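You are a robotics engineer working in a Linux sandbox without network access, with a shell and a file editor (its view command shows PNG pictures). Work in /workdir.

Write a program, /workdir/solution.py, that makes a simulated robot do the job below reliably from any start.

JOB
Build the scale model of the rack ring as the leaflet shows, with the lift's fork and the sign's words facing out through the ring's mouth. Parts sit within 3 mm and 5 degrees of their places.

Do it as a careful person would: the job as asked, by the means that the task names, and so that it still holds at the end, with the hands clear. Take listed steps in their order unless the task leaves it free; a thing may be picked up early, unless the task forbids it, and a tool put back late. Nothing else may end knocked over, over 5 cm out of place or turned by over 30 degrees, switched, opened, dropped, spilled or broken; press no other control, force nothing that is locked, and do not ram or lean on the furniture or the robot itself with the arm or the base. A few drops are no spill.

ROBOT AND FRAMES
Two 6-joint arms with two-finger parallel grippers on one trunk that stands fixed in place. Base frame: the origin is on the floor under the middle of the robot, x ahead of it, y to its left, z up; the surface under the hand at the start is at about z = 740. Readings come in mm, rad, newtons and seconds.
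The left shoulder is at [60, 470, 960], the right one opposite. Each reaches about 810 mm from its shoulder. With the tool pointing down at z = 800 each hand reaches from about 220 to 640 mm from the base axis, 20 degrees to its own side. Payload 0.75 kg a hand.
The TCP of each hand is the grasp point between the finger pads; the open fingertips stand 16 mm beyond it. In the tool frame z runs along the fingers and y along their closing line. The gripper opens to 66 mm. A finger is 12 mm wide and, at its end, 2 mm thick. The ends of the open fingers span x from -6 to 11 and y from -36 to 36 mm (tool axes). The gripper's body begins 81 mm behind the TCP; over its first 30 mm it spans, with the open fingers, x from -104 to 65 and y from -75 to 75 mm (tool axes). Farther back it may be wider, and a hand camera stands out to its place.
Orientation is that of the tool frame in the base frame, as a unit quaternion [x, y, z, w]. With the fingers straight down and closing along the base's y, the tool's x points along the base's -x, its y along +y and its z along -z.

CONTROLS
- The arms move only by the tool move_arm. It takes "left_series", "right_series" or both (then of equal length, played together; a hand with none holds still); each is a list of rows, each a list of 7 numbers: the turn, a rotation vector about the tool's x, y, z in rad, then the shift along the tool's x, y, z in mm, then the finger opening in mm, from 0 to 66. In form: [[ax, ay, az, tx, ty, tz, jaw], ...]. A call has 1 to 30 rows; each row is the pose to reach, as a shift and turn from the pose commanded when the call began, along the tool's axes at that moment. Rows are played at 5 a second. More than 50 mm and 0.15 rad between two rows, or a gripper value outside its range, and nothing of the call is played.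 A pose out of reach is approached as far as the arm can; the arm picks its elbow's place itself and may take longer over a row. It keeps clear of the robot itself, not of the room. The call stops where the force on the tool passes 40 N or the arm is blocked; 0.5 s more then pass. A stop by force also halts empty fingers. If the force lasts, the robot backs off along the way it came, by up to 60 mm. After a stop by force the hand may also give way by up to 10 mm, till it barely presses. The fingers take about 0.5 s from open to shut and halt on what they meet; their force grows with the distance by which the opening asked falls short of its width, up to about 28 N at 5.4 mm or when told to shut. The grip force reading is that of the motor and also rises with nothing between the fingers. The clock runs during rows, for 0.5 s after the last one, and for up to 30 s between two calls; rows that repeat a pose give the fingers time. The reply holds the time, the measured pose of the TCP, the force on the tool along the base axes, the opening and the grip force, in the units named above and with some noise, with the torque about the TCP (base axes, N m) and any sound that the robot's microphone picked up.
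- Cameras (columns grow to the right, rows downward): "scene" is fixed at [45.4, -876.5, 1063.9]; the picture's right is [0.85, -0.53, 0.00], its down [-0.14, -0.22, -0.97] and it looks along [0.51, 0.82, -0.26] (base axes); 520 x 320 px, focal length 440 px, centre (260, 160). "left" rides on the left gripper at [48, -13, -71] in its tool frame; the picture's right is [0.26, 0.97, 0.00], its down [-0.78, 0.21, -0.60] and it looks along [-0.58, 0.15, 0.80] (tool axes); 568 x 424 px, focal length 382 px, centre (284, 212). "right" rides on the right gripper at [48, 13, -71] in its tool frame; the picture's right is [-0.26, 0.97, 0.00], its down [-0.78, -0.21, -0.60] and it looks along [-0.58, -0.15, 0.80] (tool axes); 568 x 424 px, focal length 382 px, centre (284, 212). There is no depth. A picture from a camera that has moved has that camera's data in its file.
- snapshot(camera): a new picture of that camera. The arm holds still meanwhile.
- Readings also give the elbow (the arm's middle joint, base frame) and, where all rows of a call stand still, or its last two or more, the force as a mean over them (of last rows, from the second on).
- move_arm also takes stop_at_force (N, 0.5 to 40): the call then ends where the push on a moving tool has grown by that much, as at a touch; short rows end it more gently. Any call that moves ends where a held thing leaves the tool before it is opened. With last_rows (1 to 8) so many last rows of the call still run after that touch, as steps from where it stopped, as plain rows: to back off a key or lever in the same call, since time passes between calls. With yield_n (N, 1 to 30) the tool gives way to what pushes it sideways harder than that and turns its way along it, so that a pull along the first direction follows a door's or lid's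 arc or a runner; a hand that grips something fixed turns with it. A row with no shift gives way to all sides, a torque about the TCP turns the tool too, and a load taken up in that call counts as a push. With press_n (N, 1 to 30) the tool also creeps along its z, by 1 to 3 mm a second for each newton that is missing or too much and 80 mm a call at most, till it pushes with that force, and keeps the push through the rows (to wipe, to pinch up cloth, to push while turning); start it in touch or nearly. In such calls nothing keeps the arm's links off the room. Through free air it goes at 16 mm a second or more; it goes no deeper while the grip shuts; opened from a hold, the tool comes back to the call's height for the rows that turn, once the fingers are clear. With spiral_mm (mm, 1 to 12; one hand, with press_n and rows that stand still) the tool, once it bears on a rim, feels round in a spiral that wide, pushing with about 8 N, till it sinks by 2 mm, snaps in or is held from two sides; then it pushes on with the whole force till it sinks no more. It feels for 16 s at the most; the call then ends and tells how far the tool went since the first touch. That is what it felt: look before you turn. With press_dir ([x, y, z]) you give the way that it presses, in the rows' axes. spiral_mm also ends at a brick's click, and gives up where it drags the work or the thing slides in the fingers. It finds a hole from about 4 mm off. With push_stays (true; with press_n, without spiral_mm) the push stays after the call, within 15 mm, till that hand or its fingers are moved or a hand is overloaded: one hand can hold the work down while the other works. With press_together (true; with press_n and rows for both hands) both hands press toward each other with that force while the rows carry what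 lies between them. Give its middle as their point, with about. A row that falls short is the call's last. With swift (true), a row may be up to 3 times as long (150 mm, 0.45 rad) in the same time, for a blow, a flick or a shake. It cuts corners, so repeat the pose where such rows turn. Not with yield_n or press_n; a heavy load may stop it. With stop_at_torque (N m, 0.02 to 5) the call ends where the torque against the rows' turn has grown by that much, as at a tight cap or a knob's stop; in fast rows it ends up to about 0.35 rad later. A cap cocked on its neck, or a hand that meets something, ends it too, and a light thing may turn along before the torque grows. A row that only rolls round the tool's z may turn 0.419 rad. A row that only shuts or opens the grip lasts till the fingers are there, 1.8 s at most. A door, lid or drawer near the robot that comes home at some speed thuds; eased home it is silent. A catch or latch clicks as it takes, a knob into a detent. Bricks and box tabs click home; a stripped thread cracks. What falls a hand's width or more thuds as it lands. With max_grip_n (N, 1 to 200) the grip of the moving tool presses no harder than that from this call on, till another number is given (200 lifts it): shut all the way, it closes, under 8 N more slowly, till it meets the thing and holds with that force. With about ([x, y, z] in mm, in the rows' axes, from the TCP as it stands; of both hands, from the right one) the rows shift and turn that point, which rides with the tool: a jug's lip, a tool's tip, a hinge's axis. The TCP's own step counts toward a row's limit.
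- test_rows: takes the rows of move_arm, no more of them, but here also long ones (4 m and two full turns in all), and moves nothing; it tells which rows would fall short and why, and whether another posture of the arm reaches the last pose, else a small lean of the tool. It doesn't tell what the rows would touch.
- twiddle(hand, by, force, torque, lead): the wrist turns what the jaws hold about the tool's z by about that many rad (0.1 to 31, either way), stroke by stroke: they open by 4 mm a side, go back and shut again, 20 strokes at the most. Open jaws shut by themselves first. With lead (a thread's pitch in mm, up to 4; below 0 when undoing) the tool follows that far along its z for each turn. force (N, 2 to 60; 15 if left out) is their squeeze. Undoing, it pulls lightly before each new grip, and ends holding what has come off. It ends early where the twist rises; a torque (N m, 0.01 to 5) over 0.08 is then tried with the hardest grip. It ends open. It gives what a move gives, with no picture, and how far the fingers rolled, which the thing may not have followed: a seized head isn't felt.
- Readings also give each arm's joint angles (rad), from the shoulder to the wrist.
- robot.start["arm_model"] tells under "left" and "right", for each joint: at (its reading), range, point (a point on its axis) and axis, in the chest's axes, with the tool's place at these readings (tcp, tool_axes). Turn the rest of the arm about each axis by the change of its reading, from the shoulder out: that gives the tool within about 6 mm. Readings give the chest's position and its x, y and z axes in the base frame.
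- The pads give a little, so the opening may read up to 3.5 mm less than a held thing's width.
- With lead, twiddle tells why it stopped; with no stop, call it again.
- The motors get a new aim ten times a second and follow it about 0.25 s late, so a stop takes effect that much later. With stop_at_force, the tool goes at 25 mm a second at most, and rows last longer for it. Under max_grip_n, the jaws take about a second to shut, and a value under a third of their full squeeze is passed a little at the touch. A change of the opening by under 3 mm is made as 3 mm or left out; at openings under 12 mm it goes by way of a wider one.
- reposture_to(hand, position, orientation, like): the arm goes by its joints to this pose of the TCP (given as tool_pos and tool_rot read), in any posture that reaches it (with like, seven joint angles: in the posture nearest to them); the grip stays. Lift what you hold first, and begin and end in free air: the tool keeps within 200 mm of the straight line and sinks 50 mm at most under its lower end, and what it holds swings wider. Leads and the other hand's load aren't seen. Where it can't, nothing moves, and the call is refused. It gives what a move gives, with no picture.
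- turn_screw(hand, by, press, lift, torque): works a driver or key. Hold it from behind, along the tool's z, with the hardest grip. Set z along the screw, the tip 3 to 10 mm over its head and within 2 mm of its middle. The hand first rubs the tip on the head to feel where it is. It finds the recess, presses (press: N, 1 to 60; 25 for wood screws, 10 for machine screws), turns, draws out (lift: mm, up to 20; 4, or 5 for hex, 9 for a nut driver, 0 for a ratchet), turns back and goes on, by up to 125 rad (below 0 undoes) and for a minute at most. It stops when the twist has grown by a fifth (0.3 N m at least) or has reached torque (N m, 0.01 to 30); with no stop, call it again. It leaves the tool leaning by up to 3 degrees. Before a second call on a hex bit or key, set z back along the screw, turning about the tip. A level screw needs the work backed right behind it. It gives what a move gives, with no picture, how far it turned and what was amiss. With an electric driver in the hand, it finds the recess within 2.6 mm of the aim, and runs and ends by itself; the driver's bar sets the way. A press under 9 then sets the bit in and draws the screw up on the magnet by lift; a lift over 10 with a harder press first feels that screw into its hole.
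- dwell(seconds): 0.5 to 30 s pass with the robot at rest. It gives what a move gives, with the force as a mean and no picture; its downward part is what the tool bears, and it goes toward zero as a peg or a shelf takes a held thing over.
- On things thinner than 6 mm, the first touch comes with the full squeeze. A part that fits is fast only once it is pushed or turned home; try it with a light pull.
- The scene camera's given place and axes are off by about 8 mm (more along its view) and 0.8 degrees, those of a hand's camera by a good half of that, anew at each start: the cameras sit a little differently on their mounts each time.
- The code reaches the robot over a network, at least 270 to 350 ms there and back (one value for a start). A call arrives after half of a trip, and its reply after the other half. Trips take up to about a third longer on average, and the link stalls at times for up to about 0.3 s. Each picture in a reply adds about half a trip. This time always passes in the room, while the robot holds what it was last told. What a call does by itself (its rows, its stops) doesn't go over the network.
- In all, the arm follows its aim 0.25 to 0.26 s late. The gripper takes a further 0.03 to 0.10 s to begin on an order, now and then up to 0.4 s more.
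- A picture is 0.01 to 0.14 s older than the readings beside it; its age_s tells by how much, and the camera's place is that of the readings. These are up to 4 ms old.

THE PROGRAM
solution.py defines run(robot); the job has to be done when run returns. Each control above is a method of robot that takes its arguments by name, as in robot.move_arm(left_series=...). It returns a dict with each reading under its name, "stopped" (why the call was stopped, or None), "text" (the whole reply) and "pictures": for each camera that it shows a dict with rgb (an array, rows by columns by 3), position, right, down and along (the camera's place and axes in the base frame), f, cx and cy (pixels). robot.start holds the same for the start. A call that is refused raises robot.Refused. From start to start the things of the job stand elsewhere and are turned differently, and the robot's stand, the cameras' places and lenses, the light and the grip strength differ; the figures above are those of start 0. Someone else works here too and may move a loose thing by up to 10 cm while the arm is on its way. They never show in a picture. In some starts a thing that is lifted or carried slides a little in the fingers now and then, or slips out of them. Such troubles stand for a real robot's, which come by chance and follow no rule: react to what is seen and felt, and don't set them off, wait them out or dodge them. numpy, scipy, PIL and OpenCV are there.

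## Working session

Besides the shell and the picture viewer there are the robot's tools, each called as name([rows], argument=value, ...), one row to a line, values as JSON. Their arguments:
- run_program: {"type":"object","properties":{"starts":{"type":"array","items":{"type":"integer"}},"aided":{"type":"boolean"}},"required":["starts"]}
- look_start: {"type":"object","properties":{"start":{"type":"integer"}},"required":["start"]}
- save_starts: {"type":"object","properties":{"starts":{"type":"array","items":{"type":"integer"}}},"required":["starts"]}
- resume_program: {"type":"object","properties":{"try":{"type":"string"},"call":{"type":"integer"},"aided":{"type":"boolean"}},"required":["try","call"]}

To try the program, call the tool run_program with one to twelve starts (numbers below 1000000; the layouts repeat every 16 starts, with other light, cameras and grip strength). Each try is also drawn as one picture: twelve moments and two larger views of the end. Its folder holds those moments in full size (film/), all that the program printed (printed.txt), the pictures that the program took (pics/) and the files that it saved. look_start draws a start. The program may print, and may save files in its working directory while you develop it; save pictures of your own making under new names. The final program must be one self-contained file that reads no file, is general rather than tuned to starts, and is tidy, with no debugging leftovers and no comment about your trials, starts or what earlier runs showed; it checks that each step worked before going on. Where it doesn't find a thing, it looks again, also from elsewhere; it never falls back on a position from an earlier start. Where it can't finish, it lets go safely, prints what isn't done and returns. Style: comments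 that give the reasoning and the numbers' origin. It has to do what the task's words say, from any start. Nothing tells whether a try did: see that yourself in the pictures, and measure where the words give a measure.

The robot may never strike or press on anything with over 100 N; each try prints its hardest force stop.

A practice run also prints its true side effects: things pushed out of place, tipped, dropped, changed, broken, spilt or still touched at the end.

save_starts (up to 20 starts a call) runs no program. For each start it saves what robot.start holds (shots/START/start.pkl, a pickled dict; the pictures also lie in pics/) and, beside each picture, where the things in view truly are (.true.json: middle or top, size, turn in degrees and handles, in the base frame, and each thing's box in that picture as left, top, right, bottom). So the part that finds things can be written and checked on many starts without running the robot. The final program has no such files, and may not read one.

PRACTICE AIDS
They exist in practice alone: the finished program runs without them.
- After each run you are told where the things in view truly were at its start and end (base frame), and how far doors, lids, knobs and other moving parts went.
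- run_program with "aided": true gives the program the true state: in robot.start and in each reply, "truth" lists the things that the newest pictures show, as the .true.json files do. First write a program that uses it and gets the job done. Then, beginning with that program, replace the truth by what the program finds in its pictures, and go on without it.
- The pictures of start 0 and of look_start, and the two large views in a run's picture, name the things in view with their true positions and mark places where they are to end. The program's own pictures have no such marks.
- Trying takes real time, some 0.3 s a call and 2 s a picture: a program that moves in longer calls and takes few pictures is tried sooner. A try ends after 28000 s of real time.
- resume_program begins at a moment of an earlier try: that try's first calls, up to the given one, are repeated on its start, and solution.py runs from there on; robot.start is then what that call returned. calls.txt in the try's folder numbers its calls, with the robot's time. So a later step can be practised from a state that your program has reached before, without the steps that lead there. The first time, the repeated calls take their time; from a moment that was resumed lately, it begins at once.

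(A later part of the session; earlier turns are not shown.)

```bash
cd /workdir && ls -la . src tools && wc -l src/*.py && cat src/a_geom.py src/b_kin.py src/c_shape.py
```

```text
.:
total 112
drwxr-xr-x 10 agent agent  4096 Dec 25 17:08 .
drwxr-xr-x 22 root  root   4096 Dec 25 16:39 ..
drwxr-xr-x  2 agent agent  4096 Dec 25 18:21 data
drwxr-xr-x  2 agent agent  4096 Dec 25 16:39 pics
drwxr-xr-x 29 agent agent  4096 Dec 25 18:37 runs
drwxr-xr-x 18 agent agent  4096 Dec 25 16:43 shots
-rw-r--r--  1 agent agent 70278 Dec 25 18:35 solution.py
drwxr-xr-x  2 agent agent  4096 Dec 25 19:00 src
drwxr-xr-x  3 agent agent  4096 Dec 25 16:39 start0
drwxr-xr-x  2 agent agent  4096 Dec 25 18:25 tools
drwxr-xr-x  2 agent agent  4096 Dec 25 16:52 view

src:
total 112
drwxr-xr-x  2 agent agent  4096 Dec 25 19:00 .
drwxr-xr-x 10 agent agent  4096 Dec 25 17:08 ..
-rw-r--r--  1 agent agent  2538 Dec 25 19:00 a_geom.py
-rw-r--r--  1 agent agent  4570 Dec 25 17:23 b_kin.py
-rw-r--r--  1 agent agent  5567 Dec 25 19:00 c_shape.py
-rw-r--r--  1 agent agent  8494 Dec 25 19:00 d_parts.py
-rw-r--r--  1 agent agent 14508 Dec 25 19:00 e_fit.py
-rw-r--r--  1 agent agent  3584 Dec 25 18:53 f_find.py
-rw-r--r--  1 agent agent  7948 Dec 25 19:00 g_world.py
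-rw-r--r--  1 agent agent  6901 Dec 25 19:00 h_arm.py
-rw-r--r--  1 agent agent  6478 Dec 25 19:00 i_bench.py
-rw-r--r--  1 agent agent 16458 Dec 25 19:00 j_look.py
-rw-r--r--  1 agent agent  6275 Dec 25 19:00 k_plan.py

tools:
total 128
drwxr-xr-x  2 agent agent 4096 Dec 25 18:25 .
drwxr-xr-x 10 agent agent 4096 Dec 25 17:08 ..
-rw-r--r--  1 agent agent 1596 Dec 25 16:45 base0.py
-rw-r--r--  1 agent agent 1955 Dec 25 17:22 cal2.py
-rw-r--r--  1 agent agent 1353 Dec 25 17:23 cal3.py
-rw-r--r--  1 agent agent  604 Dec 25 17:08 calfit.py
-rw-r--r--  1 agent agent 1664 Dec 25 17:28 chk_hand.py
-rw-r--r--  1 agent agent  658 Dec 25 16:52 crops.py
-rw-r--r--  1 agent agent 1252 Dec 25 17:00 dev.py
-rw-r--r--  1 agent agent 1108 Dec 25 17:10 errfit.py
-rw-r--r--  1 agent agent 5174 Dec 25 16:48 expl.py
-rw-r--r--  1 agent agent 1821 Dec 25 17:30 feas.py
-rw-r--r--  1 agent agent  863 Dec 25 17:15 fit_board.py
-rw-r--r--  1 agent agent 2503 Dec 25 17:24 fit_finger.py
-rw-r--r--  1 agent agent 1959 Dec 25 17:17 fit_rack.py
-rw-r--r--  1 agent agent  718 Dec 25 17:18 fit_rack2.py
-rw-r--r--  1 agent agent 1196 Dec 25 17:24 fit_small.py
-rw-r--r--  1 agent agent 1107 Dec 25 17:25 fit_small2.py
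-rw-r--r--  1 agent agent 1610 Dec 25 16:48 kin.py
-rw-r--r--  1 agent agent 1042 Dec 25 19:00 layout.py
-rw-r--r--  1 agent agent  839 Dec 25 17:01 m_board.py
-rw-r--r--  1 agent agent 1632 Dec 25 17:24 m_small.py
-rwxr-xr-x  1 agent agent  194 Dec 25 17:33 mk.sh
-rw-r--r--  1 agent agent  548 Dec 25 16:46 mont.py
-rw-r--r--  1 agent agent 2364 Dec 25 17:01 pfit.py
-rw-r--r--  1 agent agent  578 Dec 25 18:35 surv.py
-rw-r--r--  1 agent agent  336 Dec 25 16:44 up.py
-rw-r--r--  1 agent agent  890 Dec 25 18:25 x_cal.py
-rw-r--r--  1 agent agent 1584 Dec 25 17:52 x_fric.py
-rw-r--r--  1 agent agent  979 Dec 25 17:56 x_servo.py
-rw-r--r--  1 agent agent 1202 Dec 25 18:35 x_survey.py
   97 src/a_geom.py
   94 src/b_kin.py
  133 src/c_shape.py
  193 src/d_parts.py
  286 src/e_fit.py
   59 src/f_find.py
  154 src/g_world.py
  137 src/h_arm.py
  129 src/i_bench.py
  308 src/j_look.py
  112 src/k_plan.py
 1702 total
import collections
import functools
import itertools

import cv2
import numpy as np
from scipy import fft
from scipy.linalg import block_diag
from scipy.optimize import least_squares
from scipy.sparse.csgraph import shortest_path
from scipy.spatial import ConvexHull, cKDTree
from scipy.spatial.transform import Rotation

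# ======================================================================================
# Poses: 4 x 4 matrices, millimetres and radians
# ======================================================================================

DEG = np.pi / 180
X, Y, Z = np.eye(3)
TABLE = 740.0  # height of the table top, from the task


def pose(R=np.eye(3), p=(0, 0, 0)):
    T = np.zeros(np.broadcast_shapes(np.shape(R)[:-2], np.shape(p)[:-1]) + (4, 4))
    T[..., :3, :3], T[..., :3, 3], T[..., 3, 3] = R, p, 1
    return T


def rot(v):
    """Rotation matrix of a rotation vector."""
    return cv2.Rodrigues(np.asarray(v, float))[0]


def rotvec(R):
    return Rotation.from_matrix(R).as_rotvec()


def shift(*p):
    return pose(p=p if len(p) == 3 else p[0])


def turn(v):
    return pose(rot(v))


def flat(x, y, z, yaw):
    return pose(rot(Z * yaw), (x, y, z))


def changes(rows):
    """Poses from rows of three turns (degrees) and three shifts."""
    return pose(Rotation.from_rotvec(rows[:, :3] * DEG).as_matrix(), rows[:, 3:])


def inv(T):
    back = T[..., :3, :3].swapaxes(-1, -2)
    return pose(back, -(back @ T[..., :3, 3:])[..., 0])


def carry(T, P):
    """Points P, given in the frame T (or in each of several frames), in T's parent frame."""
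    return np.asarray(P, float) @ T[..., :3, :3].swapaxes(-1, -2) + (T[..., None, :3, 3] if T.ndim > 2 else T[:3, 3])


def nudged(T, d):
    """T turned about its own origin by d[:3] and shifted by d[3:], both in its parent's axes."""
    return pose(rot(d[:3]) @ T[:3, :3], T[:3, 3] + d[3:])


def gap(A, B):
    """The d for which nudged(B, d) is A."""
    turns = rotvec(A[..., :3, :3] @ B[..., :3, :3].swapaxes(-1, -2))
    return np.concatenate([turns, A[..., :3, 3] - B[..., :3, 3]], -1)


def norm(v):
    return np.sqrt(np.einsum("...i,...i", v, v))


def unit(v):
    v = np.asarray(v, float)
    return v / np.maximum(norm(v), 1e-9)[..., None]


def yaw_of(T):
    return np.arctan2(T[1, 0], T[0, 0])


def grid(*axes):
    return np.array(list(itertools.product(*axes)), float)


def within(most, step):
    """Evenly spaced values from -most to most, with 0 among them."""
    return np.linspace(-most, most, 1 + 2 * int(np.ceil(most / step)))


# ======================================================================================
# Kinematics of the arms, for many postures at once (lengths as in robot.start["arm_model"])
# ======================================================================================

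SHOULDER = {"left": np.array([60, 470, 960.0]), "right": np.array([60, -470, 960.0])}
SENSE = {"left": -1, "right": 1}  # the left arm counts its three roll joints the other way
UPPER_ARM, FOREARM, WRIST_TO_TCP = np.array([59.55, 0, 300]), 300.0, 199.7
FLANGE_TO_TOOL = np.array([[0, 0, 1], [0, 1, 0], [-1, 0, 0.0]])
# The joint ranges, drawn in so that sag and offsets never push a command past a limit. Elbow and
# wrist pitch also keep away from the stretched postures, where small tool moves need large turns.
LOW = np.array([-2.9, -1.6, 0.5, -2.85, 0.25, -2.88])
HIGH = np.array([2.9, 1.12, 2.7, 2.85, 2.03, 2.88])


def spin(axis, angle):
    R = np.zeros(np.shape(angle) + (3, 3))
    i, j = (axis + 1) % 3, (axis + 2) % 3
    R[..., axis, axis] = 1
    R[..., i, i] = R[..., j, j] = np.cos(angle)
    R[..., j, i] = np.sin(angle)
    R[..., i, j] = -R[..., j, i]
    return R


def links(side, q):
    """Each joint's axis, a point on it, and the tool's pose."""
    g, q = SENSE[side], np.asarray(q, float)
    base = spin(2, g * q[..., 0])
    upper = base @ spin(1, q[..., 1])
    fore = upper @ spin(1, q[..., 2] - np.pi / 2)
    rolled = fore @ spin(0, g * q[..., 3])
    hand = rolled @ spin(1, q[..., 4]) @ spin(0, g * q[..., 5])
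    elbow = SHOULDER[side] + upper @ UPPER_ARM
    wrist = elbow + FOREARM * fore[..., 0]
    shoulder = np.broadcast_to(SHOULDER[side], elbow.shape)
    axes = [g * base[..., 2], base[..., 1], base[..., 1], g * fore[..., 0], rolled[..., 1], g * hand[..., 0]]
    return (np.stack(axes, -2), np.stack([shoulder, shoulder, elbow, wrist, wrist, wrist], -2),
            pose(hand @ FLANGE_TO_TOOL, wrist + WRIST_TO_TCP * hand[..., 0]))


def forward(side, q):
    return links(side, q)[2]


def jacobian(side, q):
    """The tool's turn and shift (as in nudged) per rad of each joint."""
    axes, points, T = links(side, q)
    return np.c_[axes, np.cross(axes, T[:3, 3] - points)].T


def wrist_of(T):
    return T[..., :3, 3] - WRIST_TO_TCP * T[..., :3, 2]


def inverse(side, T):
    """Joint angles for tool poses, elbow up and wrist not flipped; nan where they are too far."""
    g, w = SENSE[side], wrist_of(T) - SHOULDER[side]
    upper, crook = norm(UPPER_ARM), np.arctan2(UPPER_ARM[0], UPPER_ARM[2])
    bend = (norm(w) ** 2 - upper ** 2 - FOREARM ** 2) / (2 * upper * FOREARM)
    bend = np.arccos(np.where(np.abs(bend) <= 1, bend, np.nan))
    heading = np.arctan2(w[..., 1], w[..., 0])
    lean = np.arctan2(norm(w[..., :2]), w[..., 2]) - np.arctan2(FOREARM * np.sin(bend), upper + FOREARM * np.cos(bend))
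    M = (spin(2, heading) @ spin(1, lean + bend - np.pi / 2)).swapaxes(-1, -2) @ T[..., :3, :3] @ FLANGE_TO_TOOL.T
    return np.stack([g * heading, lean - crook, bend + crook, g * np.arctan2(M[..., 1, 0], -M[..., 2, 0]),
                     np.arccos(M[..., 0, 0].clip(-1, 1)), g * np.arctan2(M[..., 0, 1], M[..., 0, 2])], -1)


def slack(q):
    """How far (rad) postures are from the nearest joint limit; negative beyond it."""
    return np.nan_to_num(np.minimum(q - LOW, HIGH - q).min(-1), nan=-1.0)


def joints_read(side, reply):
    """The joint angles, sharpened by the tool's and elbow's positions, which have finer digits."""
    coarse = np.array(reply[side + "_joint angles"])[[0, 1, 3, 4, 5, 6]]
    axes, points, T = links(side, coarse)
    read = pose(Rotation.from_quat(reply[side + "_tool_rot"]).as_matrix(), reply[side + "_tool_pos"])
    elbow = np.cross(axes, points[2] - points).T * [1, 1, 0, 0, 0, 0]
    A = np.vstack([np.eye(6), jacobian(side, coarse), elbow])
    b = np.r_[np.zeros(6), gap(read, T), reply[side + "_elbow"] - points[2]]
    noise = np.repeat([4e-4, 4e-4, 8e-4, 0.1, 0.2], 3)
    return coarse + np.linalg.lstsq(A / noise[:, None], b / noise, rcond=None)[0]


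def gravity(side, q):
    """The torque (N m) that the arm's own weight puts on each joint; masses as usual for such an arm."""
    axes, points, T = links(side, q)
    shoulder, elbow, wrist = points[1:4]
    weights = [(1, 7.8, 0.3 * shoulder + 0.7 * elbow), (2, 7.2, 0.4 * elbow + 0.6 * wrist),
               (4, 1.2, carry(T, [0, 0, -155])), (5, 5.9, carry(T, [-12, 0, -95]))]
    return sum((np.arange(6) <= last) * (np.cross(at - points, -Z * newtons) * axes).sum(1)
               for last, newtons, at in weights) / 1000


# ======================================================================================
# Shapes: convex solids, which hide things and collide, and points along the visible edges
# ======================================================================================

def rect(x0, x1, y0, y1):
    return np.array([[x0, y0], [x1, y0], [x1, y1], [x0, y1]], float)


def square(width):
    return rect(-width / 2, width / 2, -width / 2, width / 2)


def arc(radius, first, last, pieces):
    a = np.linspace(first, last, pieces + 1) * DEG
    return radius * np.c_[np.cos(a), np.sin(a)]


def circle(radius, pieces=24):
    return arc(radius, 0, 360, pieces)[:-1]


def at_height(outline, z):
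    return np.c_[outline, np.full(len(outline), float(z))]


class Solid:
    """A convex body as its corners and its planes (normal, offset; negative inside)."""

    def __init__(self, corners):
        self.corners = np.asarray(corners, float)
        self.planes = np.unique(ConvexHull(self.corners).equations.round(5), axis=0)
        self.centre = (self.corners.min(0) + self.corners.max(0)) / 2
        self.radius = norm(self.corners - self.centre).max()

    def distance(self, P):
        """Signed distance of points; a little too small off the corners, which errs on the safe side."""
        return (P @ self.planes[:, :3].T + self.planes[:, 3]).max(-1)

    def hides(self, eye, P, grow):
        """Which of the points lie behind this body (grown by so many mm), seen from the eye."""
        rays = P - eye
        u = np.clip(rays @ (self.centre - eye) / (rays * rays).sum(1), 0, 1)
        near = np.flatnonzero(norm(eye + u[:, None] * rays - self.centre) < self.radius + 2 * max(grow, 0))
        hidden = np.zeros(len(P), bool)
        if len(near):
            outside = self.planes[:, :3] @ eye + self.planes[:, 3] - grow
            rate = rays[near] @ self.planes[:, :3].T
            rate[np.abs(rate) < 1e-9] = 1e-9
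            meet = -outside / rate
            enter = np.where(rate < 0, meet, 0).max(1)
            leave = np.where(rate > 0, meet, 1).min(1)
            hidden[near] = np.maximum(enter, 0) < np.minimum(leave, 1)
        return hidden


class Shape:
    """A rigid thing as the cameras see it. Edge points lie `spacing` mm apart, up to `plump` mm within its solids."""

    def __init__(self, spacing, plump=0.12):
        self.spacing, self.plump = spacing, plump
        self.solids, self.rows, self.patches = [], [], []
        self.lines = 0

    def count(self, length):
        return max(1, int(round(length / self.spacing)))

    def line(self, a, b, weight=1.0, faces=None):
        """An edge from a to b. With faces (two normals) it shows only where it is the outline."""
        a, b = np.asarray(a, float), np.asarray(b, float)
        n = self.count(norm(b - a))
        faces = np.zeros(6) if faces is None else np.ravel(faces)
        for u in (np.arange(n) + 0.5) / n:
            self.rows.append(np.r_[a + u * (b - a), (b - a) / n, faces, weight, self.lines])
        self.lines += 1

    def curve(self, points, weight=1.0):
        """A row of short lines that count as one edge."""
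        first = self.lines
            self.lines = first
            self.line(a, b, weight)

    def loop(self, points, weight=1.0):
        closed = np.r_[points, points[:1]]
        if len(points) > 8:
            self.curve(closed, weight)
        else:
            for a, b in zip(closed, closed[1:]):
                self.line(a, b, weight)

    def body(self, low, high, edges=(1, 1, 1), solid=True, rounded=False):
        """A body between two rings of points; edges weighs its low ring, its sides and its high ring."""
        if solid:
            self.solids.append(Solid(np.r_[low, high]))
        if edges[0]:
            self.loop(low, edges[0])
        if edges[2]:
            self.loop(high, edges[2])
        if edges[1]:
            normals = unit(np.cross(np.roll(low, -1, 0) - low, high - low))
            for k in range(len(low)):
                self.line(low[k], high[k], edges[1], (normals[k - 1], normals[k]) if rounded else None)

    def prism(self, outline, z0, z1, edges=(1, 1, 1), top=None, place=np.eye(4), **options):
        low, high = at_height(outline, z0), at_height(outline if top is None else top, z1)
        self.body(carry(place, low), carry(place, high), edges, **options)

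    def patch(self, colour, points, normal=Z):
        """Points of the surface that show this colour."""
        self.patches += [(colour, np.asarray(p, float), np.asarray(normal, float)) for p in points]

    def done(self):
        rows = np.array(self.rows)
        self.P, self.step, self.faces = rows[:, :3], rows[:, 3:6], rows[:, 6:12].reshape(-1, 2, 3)
        self.weight, self.edge = rows[:, 12], rows[:, 13].astype(int)
        self.corners = np.vstack([s.corners for s in self.solids])
        self.centre = (self.corners.min(0) + self.corners.max(0)) / 2
        self.radius = norm(self.corners - self.centre).max()
        return self

    def distance(self, P):
        return np.min([s.distance(P) for s in self.solids], 0)

    def hides(self, eye, P, grow):
        hidden = np.zeros(len(P), bool)
        rays = P - eye
        u = np.clip(rays @ (self.centre - eye) / (rays * rays).sum(1), 0, 1)
        near = np.flatnonzero(norm(eye + u[:, None] * rays - self.centre) < self.radius + 2 * max(grow, 0))
        if len(near):
            hidden[near] = np.any([s.hides(eye, P[near], grow) for s in self.solids], 0)
        return hidden
```

```bash
cd /workdir && cat src/d_parts.py src/e_fit.py
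```

```text
# ======================================================================================
# The kit. Outer sizes are nominal, details are measured from close-up pictures (to about 0.1 mm).
# Each part's origin is the middle of its underside. The ring's mouth is the board's -y.
# ======================================================================================

DECK = 12.0  # the board's top above the table
FIELDS = {"green": -30, "right": 30, "back": 90, "left": 150, "red": 210}  # degrees round the stud
PEG_RADIUS, PIN_RADIUS = 119.45, 105.2  # of the circles that pegs and top pins stand on
PEGS = np.vstack([arc(PEG_RADIUS, a - 10, a + 10, 1) for a in FIELDS.values()])
RACK_RADIUS, RACK_HEIGHT = 100.7, 108.0  # ring's centre to a section's origin; top of its caps
BAYS, BAY_IN, BAY_OUT = (-20, 0, 20), 93.0, 117.4
SOCKET_DEPTH, COLLAR_TOP, SLEEVE_AT, TRAY_AT, TRAY_FLOOR, SLOT_DEPTH = 14.0, 38.0, 22.1, -14.0, 3.0, 6.0
HOLDER_PLATE, HOLDER_SIGN_AT = 4.0, 62.0


def board_shape():
    s = Shape(4.0)
    s.prism(square(280), 2, DECK, (0.2, 0.3, 1))
    for name, a in FIELDS.items():
        outer, inner = (at_height(arc(r, a - 29.06, a + 29.06, 8), DECK) for r in (132.45, 80.07))
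        s.curve(outer)
        s.curve(inner)
        s.line(outer[0], inner[0])
        s.line(outer[-1], inner[-1])
        if name in ("red", "green"):
            s.patch(name, at_height(arc(100, a - 22, a + 22, 5), DECK))
    s.spacing = 1.5
    for at in PEGS:
        s.prism(at + circle(2.42, 12), DECK, DECK + 6, (0.5, 0.5, 0), rounded=True)
    s.prism(square(11.8), DECK, DECK + 5.3, (1, 0.5, 0.5))
    s.prism(square(11.8), DECK + 5.3, DECK + 7.05, (0, 0, 1), top=square(10.3))
    return s.done()


def bay_frame(angle):
    """A frame at the ring's centre, seen from a rack section, whose y runs through this bay."""
    return shift(0, -RACK_RADIUS, 0) @ turn(Z * angle * DEG)


@functools.cache
def rack_shape(colour, pin_bay=None):
    s = Shape(2.0)
    outer, inner = (arc(r, 90 - 29.35, 90 + 29.35, 6) - [0, RACK_RADIUS] for r in (128.4, 84.0))
    for k in (0, 2, 4):
        s.prism(np.r_[outer[k:k + 3], inner[k:k + 3:2]], 0, 2.8, (0, 0, 0))
    for z, weight in ((2.8, 1), (0, 0.3)):
        s.curve(at_height(outer, z), weight)
        s.curve(at_height(inner, z), weight)
        for k in (0, -1):
            s.line(np.r_[outer[k], z], np.r_[inner[k], z], weight)
    for at in arc(PEG_RADIUS, 80, 100, 1) - [0, RACK_RADIUS]:
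        s.loop(at_height(at + circle(2.8, 12), 2.8), 0.5)
    for a in BAYS:
        s.prism(rect(-15.25, 15.25, BAY_IN, BAY_OUT), 2.8, RACK_HEIGHT, (0, 0.4, 1), place=bay_frame(a))
        s.prism(rect(-10, 10, BAY_IN - 8, BAY_IN), 8, 103, (0, 0, 0), place=bay_frame(a))  # bins jut out here
        s.patch("pale", carry(bay_frame(a), grid((-9, 9), (99, 111), [RACK_HEIGHT])))
    if pin_bay:
        s.spacing, at = 1.2, bay_frame(pin_bay) @ shift(0, PIN_RADIUS, 0)
        s.prism(circle(1.88, 12), RACK_HEIGHT, RACK_HEIGHT + 10, (1, 1, 0), place=at, rounded=True)
    rim = np.r_[arc(123.5, 64, 74, 2), arc(123.5, 86, 94, 2), arc(123.5, 106, 116, 2), arc(88, 65, 115, 6)]
    s.patch(colour, at_height(rim - [0, RACK_RADIUS], 2.8))
    return s.done()


def pedestal_shape():
    s = Shape(1.2)
    s.prism(circle(21), 0, 2.8, (0.3, 0, 1))
    s.prism(circle(14.9), 2.8, 26.1, (0.3, 1, 1), rounded=True)
    s.loop(at_height(square(12.25), 26.1))
    s.patch("pale", at_height(circle(11.5, 8), 26.1))
    return s.done()


def mast_shape():
    s = Shape(1.2)
    s.prism(square(8.2), 0, 3, (0.5, 0.5, 0.5), top=square(12.2))
    s.prism(square(12.2), 3, 34.5, (0, 1, 0))
    s.prism(square(18.05), 34.5, 37.8, (1, 0.5, 1))
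    s.prism(square(12.2), 37.8, 85, (0.5, 1, 1))
    s.prism(square(12.2), 85, 88, (0, 0.3, 0.7), top=square(8.2))
    return s.done()


def fork_shape():
    s = Shape(1.2)
    s.prism(square(19.8) + [0, SLEEVE_AT], 0, 18, (0.6, 1, 1))
    s.loop(at_height(square(12.5) + [0, SLEEVE_AT], 18))
    s.prism(rect(-13, 13, 4, 12.1), 0, 2.8, (0.5, 0, 1))
    s.prism(rect(-13, 13, -32, 4), 0, 7.55, (0.6, 0.6, 1))
    s.loop(at_height(rect(-10.75, 10.75, -29.75, 1.75), 7.55))
    s.patch("orange", grid((-5, 5), (-22, -14, -6), [7.6]))
    return s.done()


def bin_shape():
    s = Shape(1.2)
    s.prism(rect(-8.5, 8.5, -13.6, 13.6), 0, 16.4, top=rect(-9.95, 9.95, -15, 15), rounded=True)
    s.loop(at_height(rect(-8.4, 8.4, -13.45, 13.45), 16.4), 0.5)
    s.patch("blue", grid((-5, 5), (-9, 0, 9), [16.5]))
    return s.done()


def beam_shape():
    s = Shape(2.0)
    s.prism(rect(-75.5, 75.5, -11.05, 11.05), 0, 8.9, (0.6, 0.6, 1))
    s.loop(at_height(rect(-40.85, 40.85, -1.87, 1.87), 8.9))
    s.spacing = 1.0
    for x in (-67.55, 67.55):
        s.loop(at_height(circle(2.78, 12) + [x, 0], 8.9))
    s.patch("pale", grid((-55, -25, 25, 55), (-6.5, 6.5), [8.9]))
    return s.done()


def sign_shape():
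    """The words are on the -y face, under an orange stripe."""
    s = Shape(1.5)
    s.prism(rect(-40, 40, -1.6, 1.6), 0, 31.8)
    s.line([-40, -1.61, 27.7], [40, -1.61, 27.7])
    s.patch("orange", grid(np.linspace(-35, 35, 8), [-1.61], [29.8]), -Y)
    return s.done()


def holder_shape():
    """The screwed-down plate that holds the mast (at its origin) and the sign."""
    s = Shape(3.0)
    s.prism(rect(-49.9, 49.9, -16.8, 73), 0, HOLDER_PLATE, (0.3, 0, 1))
    s.prism(square(21.7), HOLDER_PLATE, 17.6)
    s.prism(rect(-34.7, 34.7, -6.75, 6.75) + [0, HOLDER_SIGN_AT], HOLDER_PLATE, 11.2, (0.5, 0.5, 0.5))
    s.patch("dark", grid((-30, 30), (-8, 12, 42), [HOLDER_PLATE]))
    return s.done()


def leaflet_shape():
    """A card that leans back at 60 degrees. A fit may take its printed frame for its edge, hence the plumper body."""
    s = Shape(8.0, 12)
    side = np.array([[-96.5, 0], [96.5, 0], [56.5, 265]])
    s.body(*(np.c_[[x] * 3, side + [[-10, 0], [0, 0], [-5, 8]]] for x in (-218, 218)), (0, 0, 0))
    s.loop(np.array([[-210, *side[0]], [210, *side[0]], [210, *side[2]], [-210, *side[2]]]))
    return s.done()


# ======================================================================================
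# The hand, in the tool's frame: outer sizes from the task, the rest measured from pictures
# ======================================================================================

PINCH = np.array([3.5, 0, 11.0])  # middle of the patch where the fingertips bear on a thing


def finger_shape(sign):
    """The finger on the side of that sign, as it stands with the jaws shut."""
    def ring(z, x0, x1, y0, y1):
        return at_height(rect(x0, x1, y0, y1) * [1, sign], z)

    s = Shape(1.5)
    tip, middle = ring(14.85, -1.17, 8.84, -0.05, 1.58), ring(-30, -17.0, 17.3, 4.96, 22.98)
    middle[0, 1] = 4.35 * sign
    s.body(tip, middle, (0, 0, 0))
    for a, b, weight in ((tip[0], tip[1], 1), (tip[0], middle[0], 1), (tip[1], middle[1], 0.5), (tip[2], middle[2], 1)):
        s.line(a, b, weight)
    s.body(middle, ring(-60, -27.5, 21, 7.8, 28), (0, 0, 0))
    s.body(ring(-60, -27.5, 21, 7.8, 28), ring(-81, -20, 20, 7.5, 28), (0, 0, 0))
    knuckle = circle(10, 12) + [16.7, -48]
    s.body(*(np.c_[knuckle[:, 0], [y * sign] * 12, knuckle[:, 1]] for y in (7.2, 28)), (0, 0, 0))
    return s.done()


def palm_shape(side):
    s = Shape(50.0)
    s.prism(rect(-24, 24, -75, 75), -101, -76)
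    s.prism(rect(-28, 28, -25, 25), -215, -101)
    s.prism(rect(-105, -40, -23, 23), -135, -102)
    s.prism(square(20) + [54, 15 * SENSE[side]], -90, -70)
    return s.done()


def hand_balls(side, jaw):
    """The hand as balls (x, y, z, radius), for keeping clear of things."""
    finger = [(x, y, z, r) for z, y, r, xs in (
        (13.6, 1, 1.6, (0.3, 3.8, 7.3)), (10, 2.2, 2.3, (-0.6, 3.5, 7.6)), (5, 3.6, 3.3, (-1.5, 3, 7.5)),
        (-1, 5.4, 4.5, (-2.5, 2.5, 7.5)), (-8, 7.5, 6, (-4, 2, 8)), (-17, 10, 8, (-6, 1, 8)),
        (-28, 13.5, 10.5, (-8, 0, 8)), (-43, 17, 12, (-11, 2, 16)), (-57, 18, 13, (-16, 0, 14)),
        (-73, 18, 14, (-10, 10))) for x in xs]
    finger = np.array(finger) + [0, jaw / 2, 0, 0]
    rail = grid((-9, 9), np.linspace(-63, 63, 7), [-90], [18])
    rest = [(54, 15 * SENSE[side], -80, 15), (34, 9 * SENSE[side], -86, 10), (-42, 0, -118, 18)]
    return np.vstack([finger, finger * [1, -1, 1, 1], rail, rest, grid((-66, -88), (-9, 9), [-118], [22]),
                      grid([0], [0], (-130, -165, -200), [38])])


FINGERS = {sign: finger_shape(sign) for sign in (1, -1)}
PALMS = {side: palm_shape(side) for side in SHOULDER}


# ======================================================================================
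# Fitting shapes to pictures by their edges
# ======================================================================================

class Var:
    """A pose that a fit may change, with what is known of it beforehand.

    spread is the doubt in its three turns (degrees) and its three shifts (mm); None holds it fixed."""

    def __init__(self, T, spread=None):
        self.T, self.prior, self.free = T, T, spread is not None
        if self.free:
            self.info = np.diag((np.asarray(spread) * np.repeat([DEG, 1], 3)) ** -2)


def product(chain):
    T = np.eye(4)
    for var in chain:
        T = T @ var.T
    return T


def leverage(chain, P, direction, index):
    """How far the nudges of a chain's free Vars move world points along the given directions."""
    J, parent = np.zeros((len(P), 6 * len(index))), np.eye(4)
    for var in chain:
        here = parent @ var.T
        if var in index:
            k, R = 6 * index[var], parent[:3, :3]
            J[:, k:k + 6] += np.c_[np.cross(P - here[:3, 3], direction) @ R, direction @ R]
        parent = here
    return J


def soften(edges, blur):
    """Blur a field of edges so that a lone edge keeps its size, and no crowd of them passes 1."""
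    pairs = np.ascontiguousarray(edges, np.complex64)[..., None].view(np.float32)
    soft = cv2.GaussianBlur(pairs, (0, 0), blur).view(np.complex64)[..., 0] * blur * 2.5
    return soft / np.maximum(np.abs(soft), 1)


class Picture:
    """One picture, with its gradients in brightness and two colour differences."""

    # Colour differences are weighted up: white parts on pale wood differ mostly in hue.
    MIX = np.array([[0.333, 0.333, 0.333], [0.7, -0.7, 0], [0.5, 0.5, -1.0]], np.float32)

    def __init__(self, shot):
        self.rgb = np.asarray(shot["rgb"], np.uint8)
        self.f, self.c = float(shot["f"]), np.array([shot["cx"], shot["cy"]]) - 0.5
        axes = np.c_[shot["right"], shot["down"], shot["along"]]
        self.given = pose(Rotation.from_matrix(axes).as_matrix(), shot["position"])
        self.size = np.array(self.rgb.shape[1::-1])
        image = cv2.GaussianBlur(self.rgb.astype(np.float32) @ self.MIX.T, (0, 0), 0.6)
        self.gx = cv2.Sobel(image, -1, 1, 0, scale=1 / 8)
        self.gy = cv2.Sobel(image, -1, 0, 1, scale=1 / 8)
        self.grain = max(0.7, float(np.percentile(np.hypot(norm(self.gx), norm(self.gy)), 40)))
        self.glare = cv2.erode(cv2.blur(self.rgb[..., 1], (3, 3)), np.ones((5, 5))) > 245  # white shows no edge here
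        self.fields = {}

    def thin(self):
        """Edges, one pixel wide, as numbers of size up to 1 whose angle is twice their normal's.

        Summed along a shape's edges, true edges then add up while clutter cancels out."""
        g = (self.gx * self.gx - self.gy * self.gy).sum(2) + 2j * (self.gx * self.gy).sum(2)
        full, angle = np.sqrt(np.abs(g)).astype(np.float32), np.angle(g).astype(np.float32) / 2
        rows, columns = np.indices(full.shape, np.float32)
        size = np.maximum(full - 1.8 * self.grain, 0)
        for sign in (1, -1):
            size *= full >= cv2.remap(full, columns + sign * np.cos(angle), rows + sign * np.sin(angle), cv2.INTER_LINEAR)
        return size / (size + 2) * np.exp(2j * angle)

    def field(self, blur):
        if blur not in self.fields:
            self.fields[blur] = np.pad(soften(self.thin, blur), 1)
        return self.fields[blur]

    def agreement(self, uv, normal, blur):
        """From -1 to 1: how well the picture shows an edge with this normal at these pixels."""
        at = np.clip(np.rint(uv).astype(int) + 1, 0, self.size + 1)
        return (self.field(blur)[at[..., 1], at[..., 0]] * (normal[..., 0] - 1j * normal[..., 1]) ** 2).real

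    def project(self, P):
        """Pixels of points given in the camera's frame."""
        return self.f * P[..., :2] / np.maximum(P[..., 2:], 1.0) + self.c

    def inside(self, uv, margin=2):
        return ((uv > margin) & (uv < self.size - 1 - margin)).all(-1)

    def edges_near(self, uv, normal, reach, most=4):
        """The strongest edges across each normal: their offsets (px) and their credibility (0 to 1)."""
        steps = np.arange(-reach - 1, reach + 2)
        along = normal[:, ::-1] * [-1, 1]
        across, askew = 0, 0
        for side in (-1.2, 0, 1.2):  # a short stretch of the edge evens out grain and jags
            at = (uv + side * along)[:, None] + steps[:, None] * normal[:, None]
            gx, gy = (cv2.remap(g, at.astype(np.float32), None, cv2.INTER_CUBIC) for g in (self.gx, self.gy))
            across = across + (gx * normal[:, :1, None] + gy * normal[:, 1:, None]) / 3
            askew = askew + (gx * along[:, :1, None] + gy * along[:, 1:, None]) / 3
        across, askew = norm(across), norm(askew)[:, 1:-1]
        before, here, after = across[:, :-2], across[:, 1:-1], across[:, 2:]
        peak = (here >= before) & (here > after)
        offset = steps[1:-1] + 0.5 * (after - before) / np.maximum(2 * here - before - after, 1e-6)
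        strength = np.maximum(here - 2 * askew - 1.2 * self.grain, 0) * peak
        # Sharpening leaves a faint echo beside each strong edge.
        strength *= here > 0.3 * cv2.dilate(here.astype(np.float32), np.ones((1, 7)))
        best = np.argsort(-strength, 1)[:, :most]
        strength = np.take_along_axis(strength, best, 1)
        return np.take_along_axis(offset, best, 1).clip(-reach - 1, reach + 1), strength / (strength + 3.0)


class Sight:
    """One shape in one picture. Camera and shape are each placed by a chain of Vars."""

    def __init__(self, picture, camera, shape, chain, blockers=()):
        self.picture, self.camera, self.shape, self.chain = picture, camera, shape, chain
        self.blockers = blockers  # blockers: (shape, chain, mm to grow it by)

    def relative(self):
        return inv(product(self.camera)) @ product(self.chain)

    def unhidden(self, eye, P, keep):
        keep = keep[~self.shape.hides(eye, P[keep], -self.shape.plump)]
        here = product(self.chain)
        for other, chain, grow in self.blockers:
            if len(keep):
                to_other = inv(product(chain)) @ here
                keep = keep[~other.hides(carry(to_other, eye), carry(to_other, P[keep]), grow)]
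        return keep

    def choose(self, margin=2):
        """Pick the edge points that can be seen, and weigh them by the length of edge they stand for."""
        shape, picture, M = self.shape, self.picture, self.relative()
        eye, P = inv(M)[:3, 3], carry(M, shape.P)
        facing = np.einsum("nkd,nd->nk", shape.faces, eye - shape.P)
        keep = np.flatnonzero((P[:, 2] > 15) & picture.inside(picture.project(P), margin) & (facing.prod(1) <= 0))
        keep = self.unhidden(eye, shape.P, keep)
        uv = picture.project(P[keep])
        along = picture.project(carry(M, shape.P[keep] + 0.1 * shape.step[keep])) - uv
        length, along = 10 * norm(along), unit(along)
        weight = shape.weight[keep] * np.minimum(length / 4, 1)
        if len(keep) > 1:  # two edges within 2.5 px blur into one that lies at neither
            i, j = cKDTree(uv).query_pairs(4.0, output_type="ndarray").T
            apart = np.abs(cross2(along[i], uv[j] - uv[i]))
            close = (np.abs(cross2(along[i], along[j])) < 0.25) & (apart > 0.35) & (apart < 2.5)
            close &= shape.edge[keep[i]] != shape.edge[keep[j]]
            weight[np.unique(np.r_[i[close], j[close]])] *= 0.25
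        self.keep, self.uv, self.weight = keep, uv, weight
        self.normal = along[:, ::-1] * [1, -1]

    def measure(self, reach):
        self.choose()
        self.offset = self.credit = np.zeros((0, 4))
        if len(self.keep):
            self.offset, self.credit = self.picture.edges_near(self.uv, self.normal, reach)

    def errors(self, blur):
        """Per point: how far (px) the matching edge lies along the normal, and how sure the match is."""
        uv = self.picture.project(carry(self.relative(), self.shape.P[self.keep]))
        miss = self.offset - ((uv - self.uv) * self.normal).sum(1)[:, None]
        like = self.credit * np.exp(-0.5 * (miss / blur) ** 2)
        total = like.sum(1)
        return (like * miss).sum(1) / (total + 1e-9), total / (total + 0.12)

    def equations(self, index, sure, noise):
        """The px that each free Var's nudges move the points across their edges, and the points' weights."""
        C = product(self.camera)
        P = carry(product(self.chain), self.shape.P[self.keep])
        Pc = carry(inv(C), P)
        slope = np.c_[self.normal, -(self.normal * Pc[:, :2]).sum(1) / Pc[:, 2]] * self.picture.f / Pc[:, 2:]
        slope = slope @ C[:3, :3].T
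        # Points of one edge share its errors, so a long edge counts less than its points.
        w, edge = self.weight * sure, self.shape.edge[self.keep]
        w = w / (1 + np.bincount(edge, w)[edge] / 12) / noise ** 2
        return leverage(self.chain, P, slope, index) - leverage(self.camera, P, slope, index), w

    def colours(self):
        """For each coloured patch in view, its colour and whether the picture shows it there."""
        M, seen = self.relative(), []
        eye = inv(M)[:3, 3]
        P = np.array([p for _, p, _ in self.shape.patches]).reshape(-1, 3)
        uv = self.picture.project(carry(M, P))
        for k in self.unhidden(eye, P, np.flatnonzero(self.picture.inside(uv))):
            colour, point, normal = self.shape.patches[k]
            if unit(eye - point) @ normal > 0.25:
                rgb = cv2.getRectSubPix(self.picture.rgb, (3, 3), tuple(uv[k])).mean((0, 1))
                seen.append((colour, is_colour(colour, rgb)))
        return seen


def is_colour(name, rgb):
    """Told mostly by hue, with wide limits, as exposure and colour cast vary a lot."""
    hue, saturation, value = cv2.cvtColor(np.float32([[rgb]]), cv2.COLOR_RGB2HSV)[0, 0]
    return {"red": (hue < 16 or hue > 335) and saturation > 0.22, "orange": 10 < hue < 48 and saturation > 0.45,
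            "green": 85 < hue < 170 and saturation > 0.15, "blue": 195 < hue < 250 and saturation > 0.3,
            "grey": saturation < 0.25, "pale": saturation < 0.25 and value > 50, "dark": saturation < 0.3 and value < 190}[name]


def cross2(a, b):
    return a[..., 0] * b[..., 1] - a[..., 1] * b[..., 0]


def free_vars(sights):
    return {v: k for k, v in enumerate(dict.fromkeys(v for s in sights for v in s.camera + s.chain if v.free))}


def fit(sights, reaches):
    """Move the free Vars till the shapes' edges lie on the pictures' edges; returns their covariance.

    Every point is drawn softly to all edges near it, and the softness shrinks with the reach (px)."""
    index = free_vars(sights)
    for reach in reaches:
        for s in sights:
            s.measure(reach)
        for blur in np.geomspace(reach / 2, max(reach / 5, 0.6), 4):
            H = block_diag(*(v.info for v in index))
            g = H @ np.concatenate([gap(v.prior, v.T) for v in index])
            for s in sights:
                if len(s.keep):
                    miss, sure = s.errors(blur)
                    J, w = s.equations(index, sure, 0.6 * blur)
                    H += J.T @ (w[:, None] * J)
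                    g += J.T @ (w * miss)
            for v, step in zip(index, np.linalg.solve(H, g).reshape(-1, 6)):
                v.T = nudged(v.T, step)
    return np.linalg.inv(H)


def support(sights):
    """How many points' worth of edge should show, and the share of it that does."""
    due = found = 0.0
    for s in sights:
        s.measure(3)
        sure, glare = s.errors(0.9)[1], s.picture.glare[tuple(np.rint(s.uv).astype(int).T[::-1])]
        due, found = due + s.weight @ np.where(glare, 0.25 + 0.75 * sure, 1), found + s.weight @ sure
    return due, found / (due + 1e-9)


def colour_match(sights, unseen=1.0):
    """The share of patches that look right, for the colour that does worst; `unseen` where none is in view."""
    seen = [patch for s in sights for patch in s.colours()]
    return min((np.mean([right for name, right in seen if name == colour]) for colour, _ in seen), default=unseen)


def scan(sights, moves, blur, margin=-20):
    """How well the pictures would fit if the shape were moved so (poses in its own frame)."""
    score = np.zeros(len(moves))
    for s in sights:
        s.choose(margin)
        every = 1 + len(s.keep) // 100
        P, step, weight = s.shape.P[s.keep[::every]], s.shape.step[s.keep[::every]], s.weight[::every] * every
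        for k in range(0, len(moves), 4000):
            M = s.relative() @ moves[k:k + 4000]
            uv = s.picture.project(carry(M, P))
            along = unit(s.picture.project(carry(M, P + 0.1 * step)) - uv)
            score[k:k + 4000] += s.picture.agreement(uv, along[..., ::-1] * [1, -1], blur) @ weight
    return score


def aim_search(sights, turn_by, roll_by, blur=2.0, most=3):
    """The likeliest turns of the camera (up to so many rad) that bring the shapes onto the picture's edges."""
    picture, camera = sights[0].picture, product(sights[0].camera)
    for s in sights:
        s.choose()
    P = np.vstack([carry(s.relative(), s.shape.P[s.keep]) for s in sights])
    normal, weight = np.vstack([s.normal for s in sights]), np.hstack([s.weight for s in sights])
    if len(P) < 5:
        return []
    some = np.linspace(0, len(P) - 1, min(len(P), 260)).astype(int)
    P, normal, weight = P[some], normal[some], weight[some]
    pitch = 1.5 * blur / picture.f
    spread = np.sqrt(np.mean(norm(picture.project(P) - picture.project(P).mean(0)) ** 2)) + 1
    pans = np.arange(-turn_by, turn_by + 1e-9, pitch)
    rolls = np.linspace(-roll_by, roll_by, 1 + 2 * int(np.ceil(roll_by * spread / (1.5 * blur))))
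    axis = unit(P.mean(0))
    across = unit(np.cross(Y, axis))
    turns = Rotation.from_rotvec(grid(pans, pans) @ np.array([across, np.cross(axis, across)])).as_matrix()
    score = np.array([picture.agreement(picture.project((P @ rot(axis * roll).T) @ turns.transpose(0, 2, 1)),
                                        normal, blur) @ weight for roll in rolls])
    best = score.max(0).reshape(len(pans), -1).astype(np.float32)
    peaks = np.flatnonzero(best == cv2.dilate(best, np.ones((5, 5))))
    peaks = peaks[np.argsort(-best.flat[peaks])][:most]
    return [camera @ pose((turns[k] @ rot(axis * rolls[score[:, k].argmax()])).T) for k in peaks]
```

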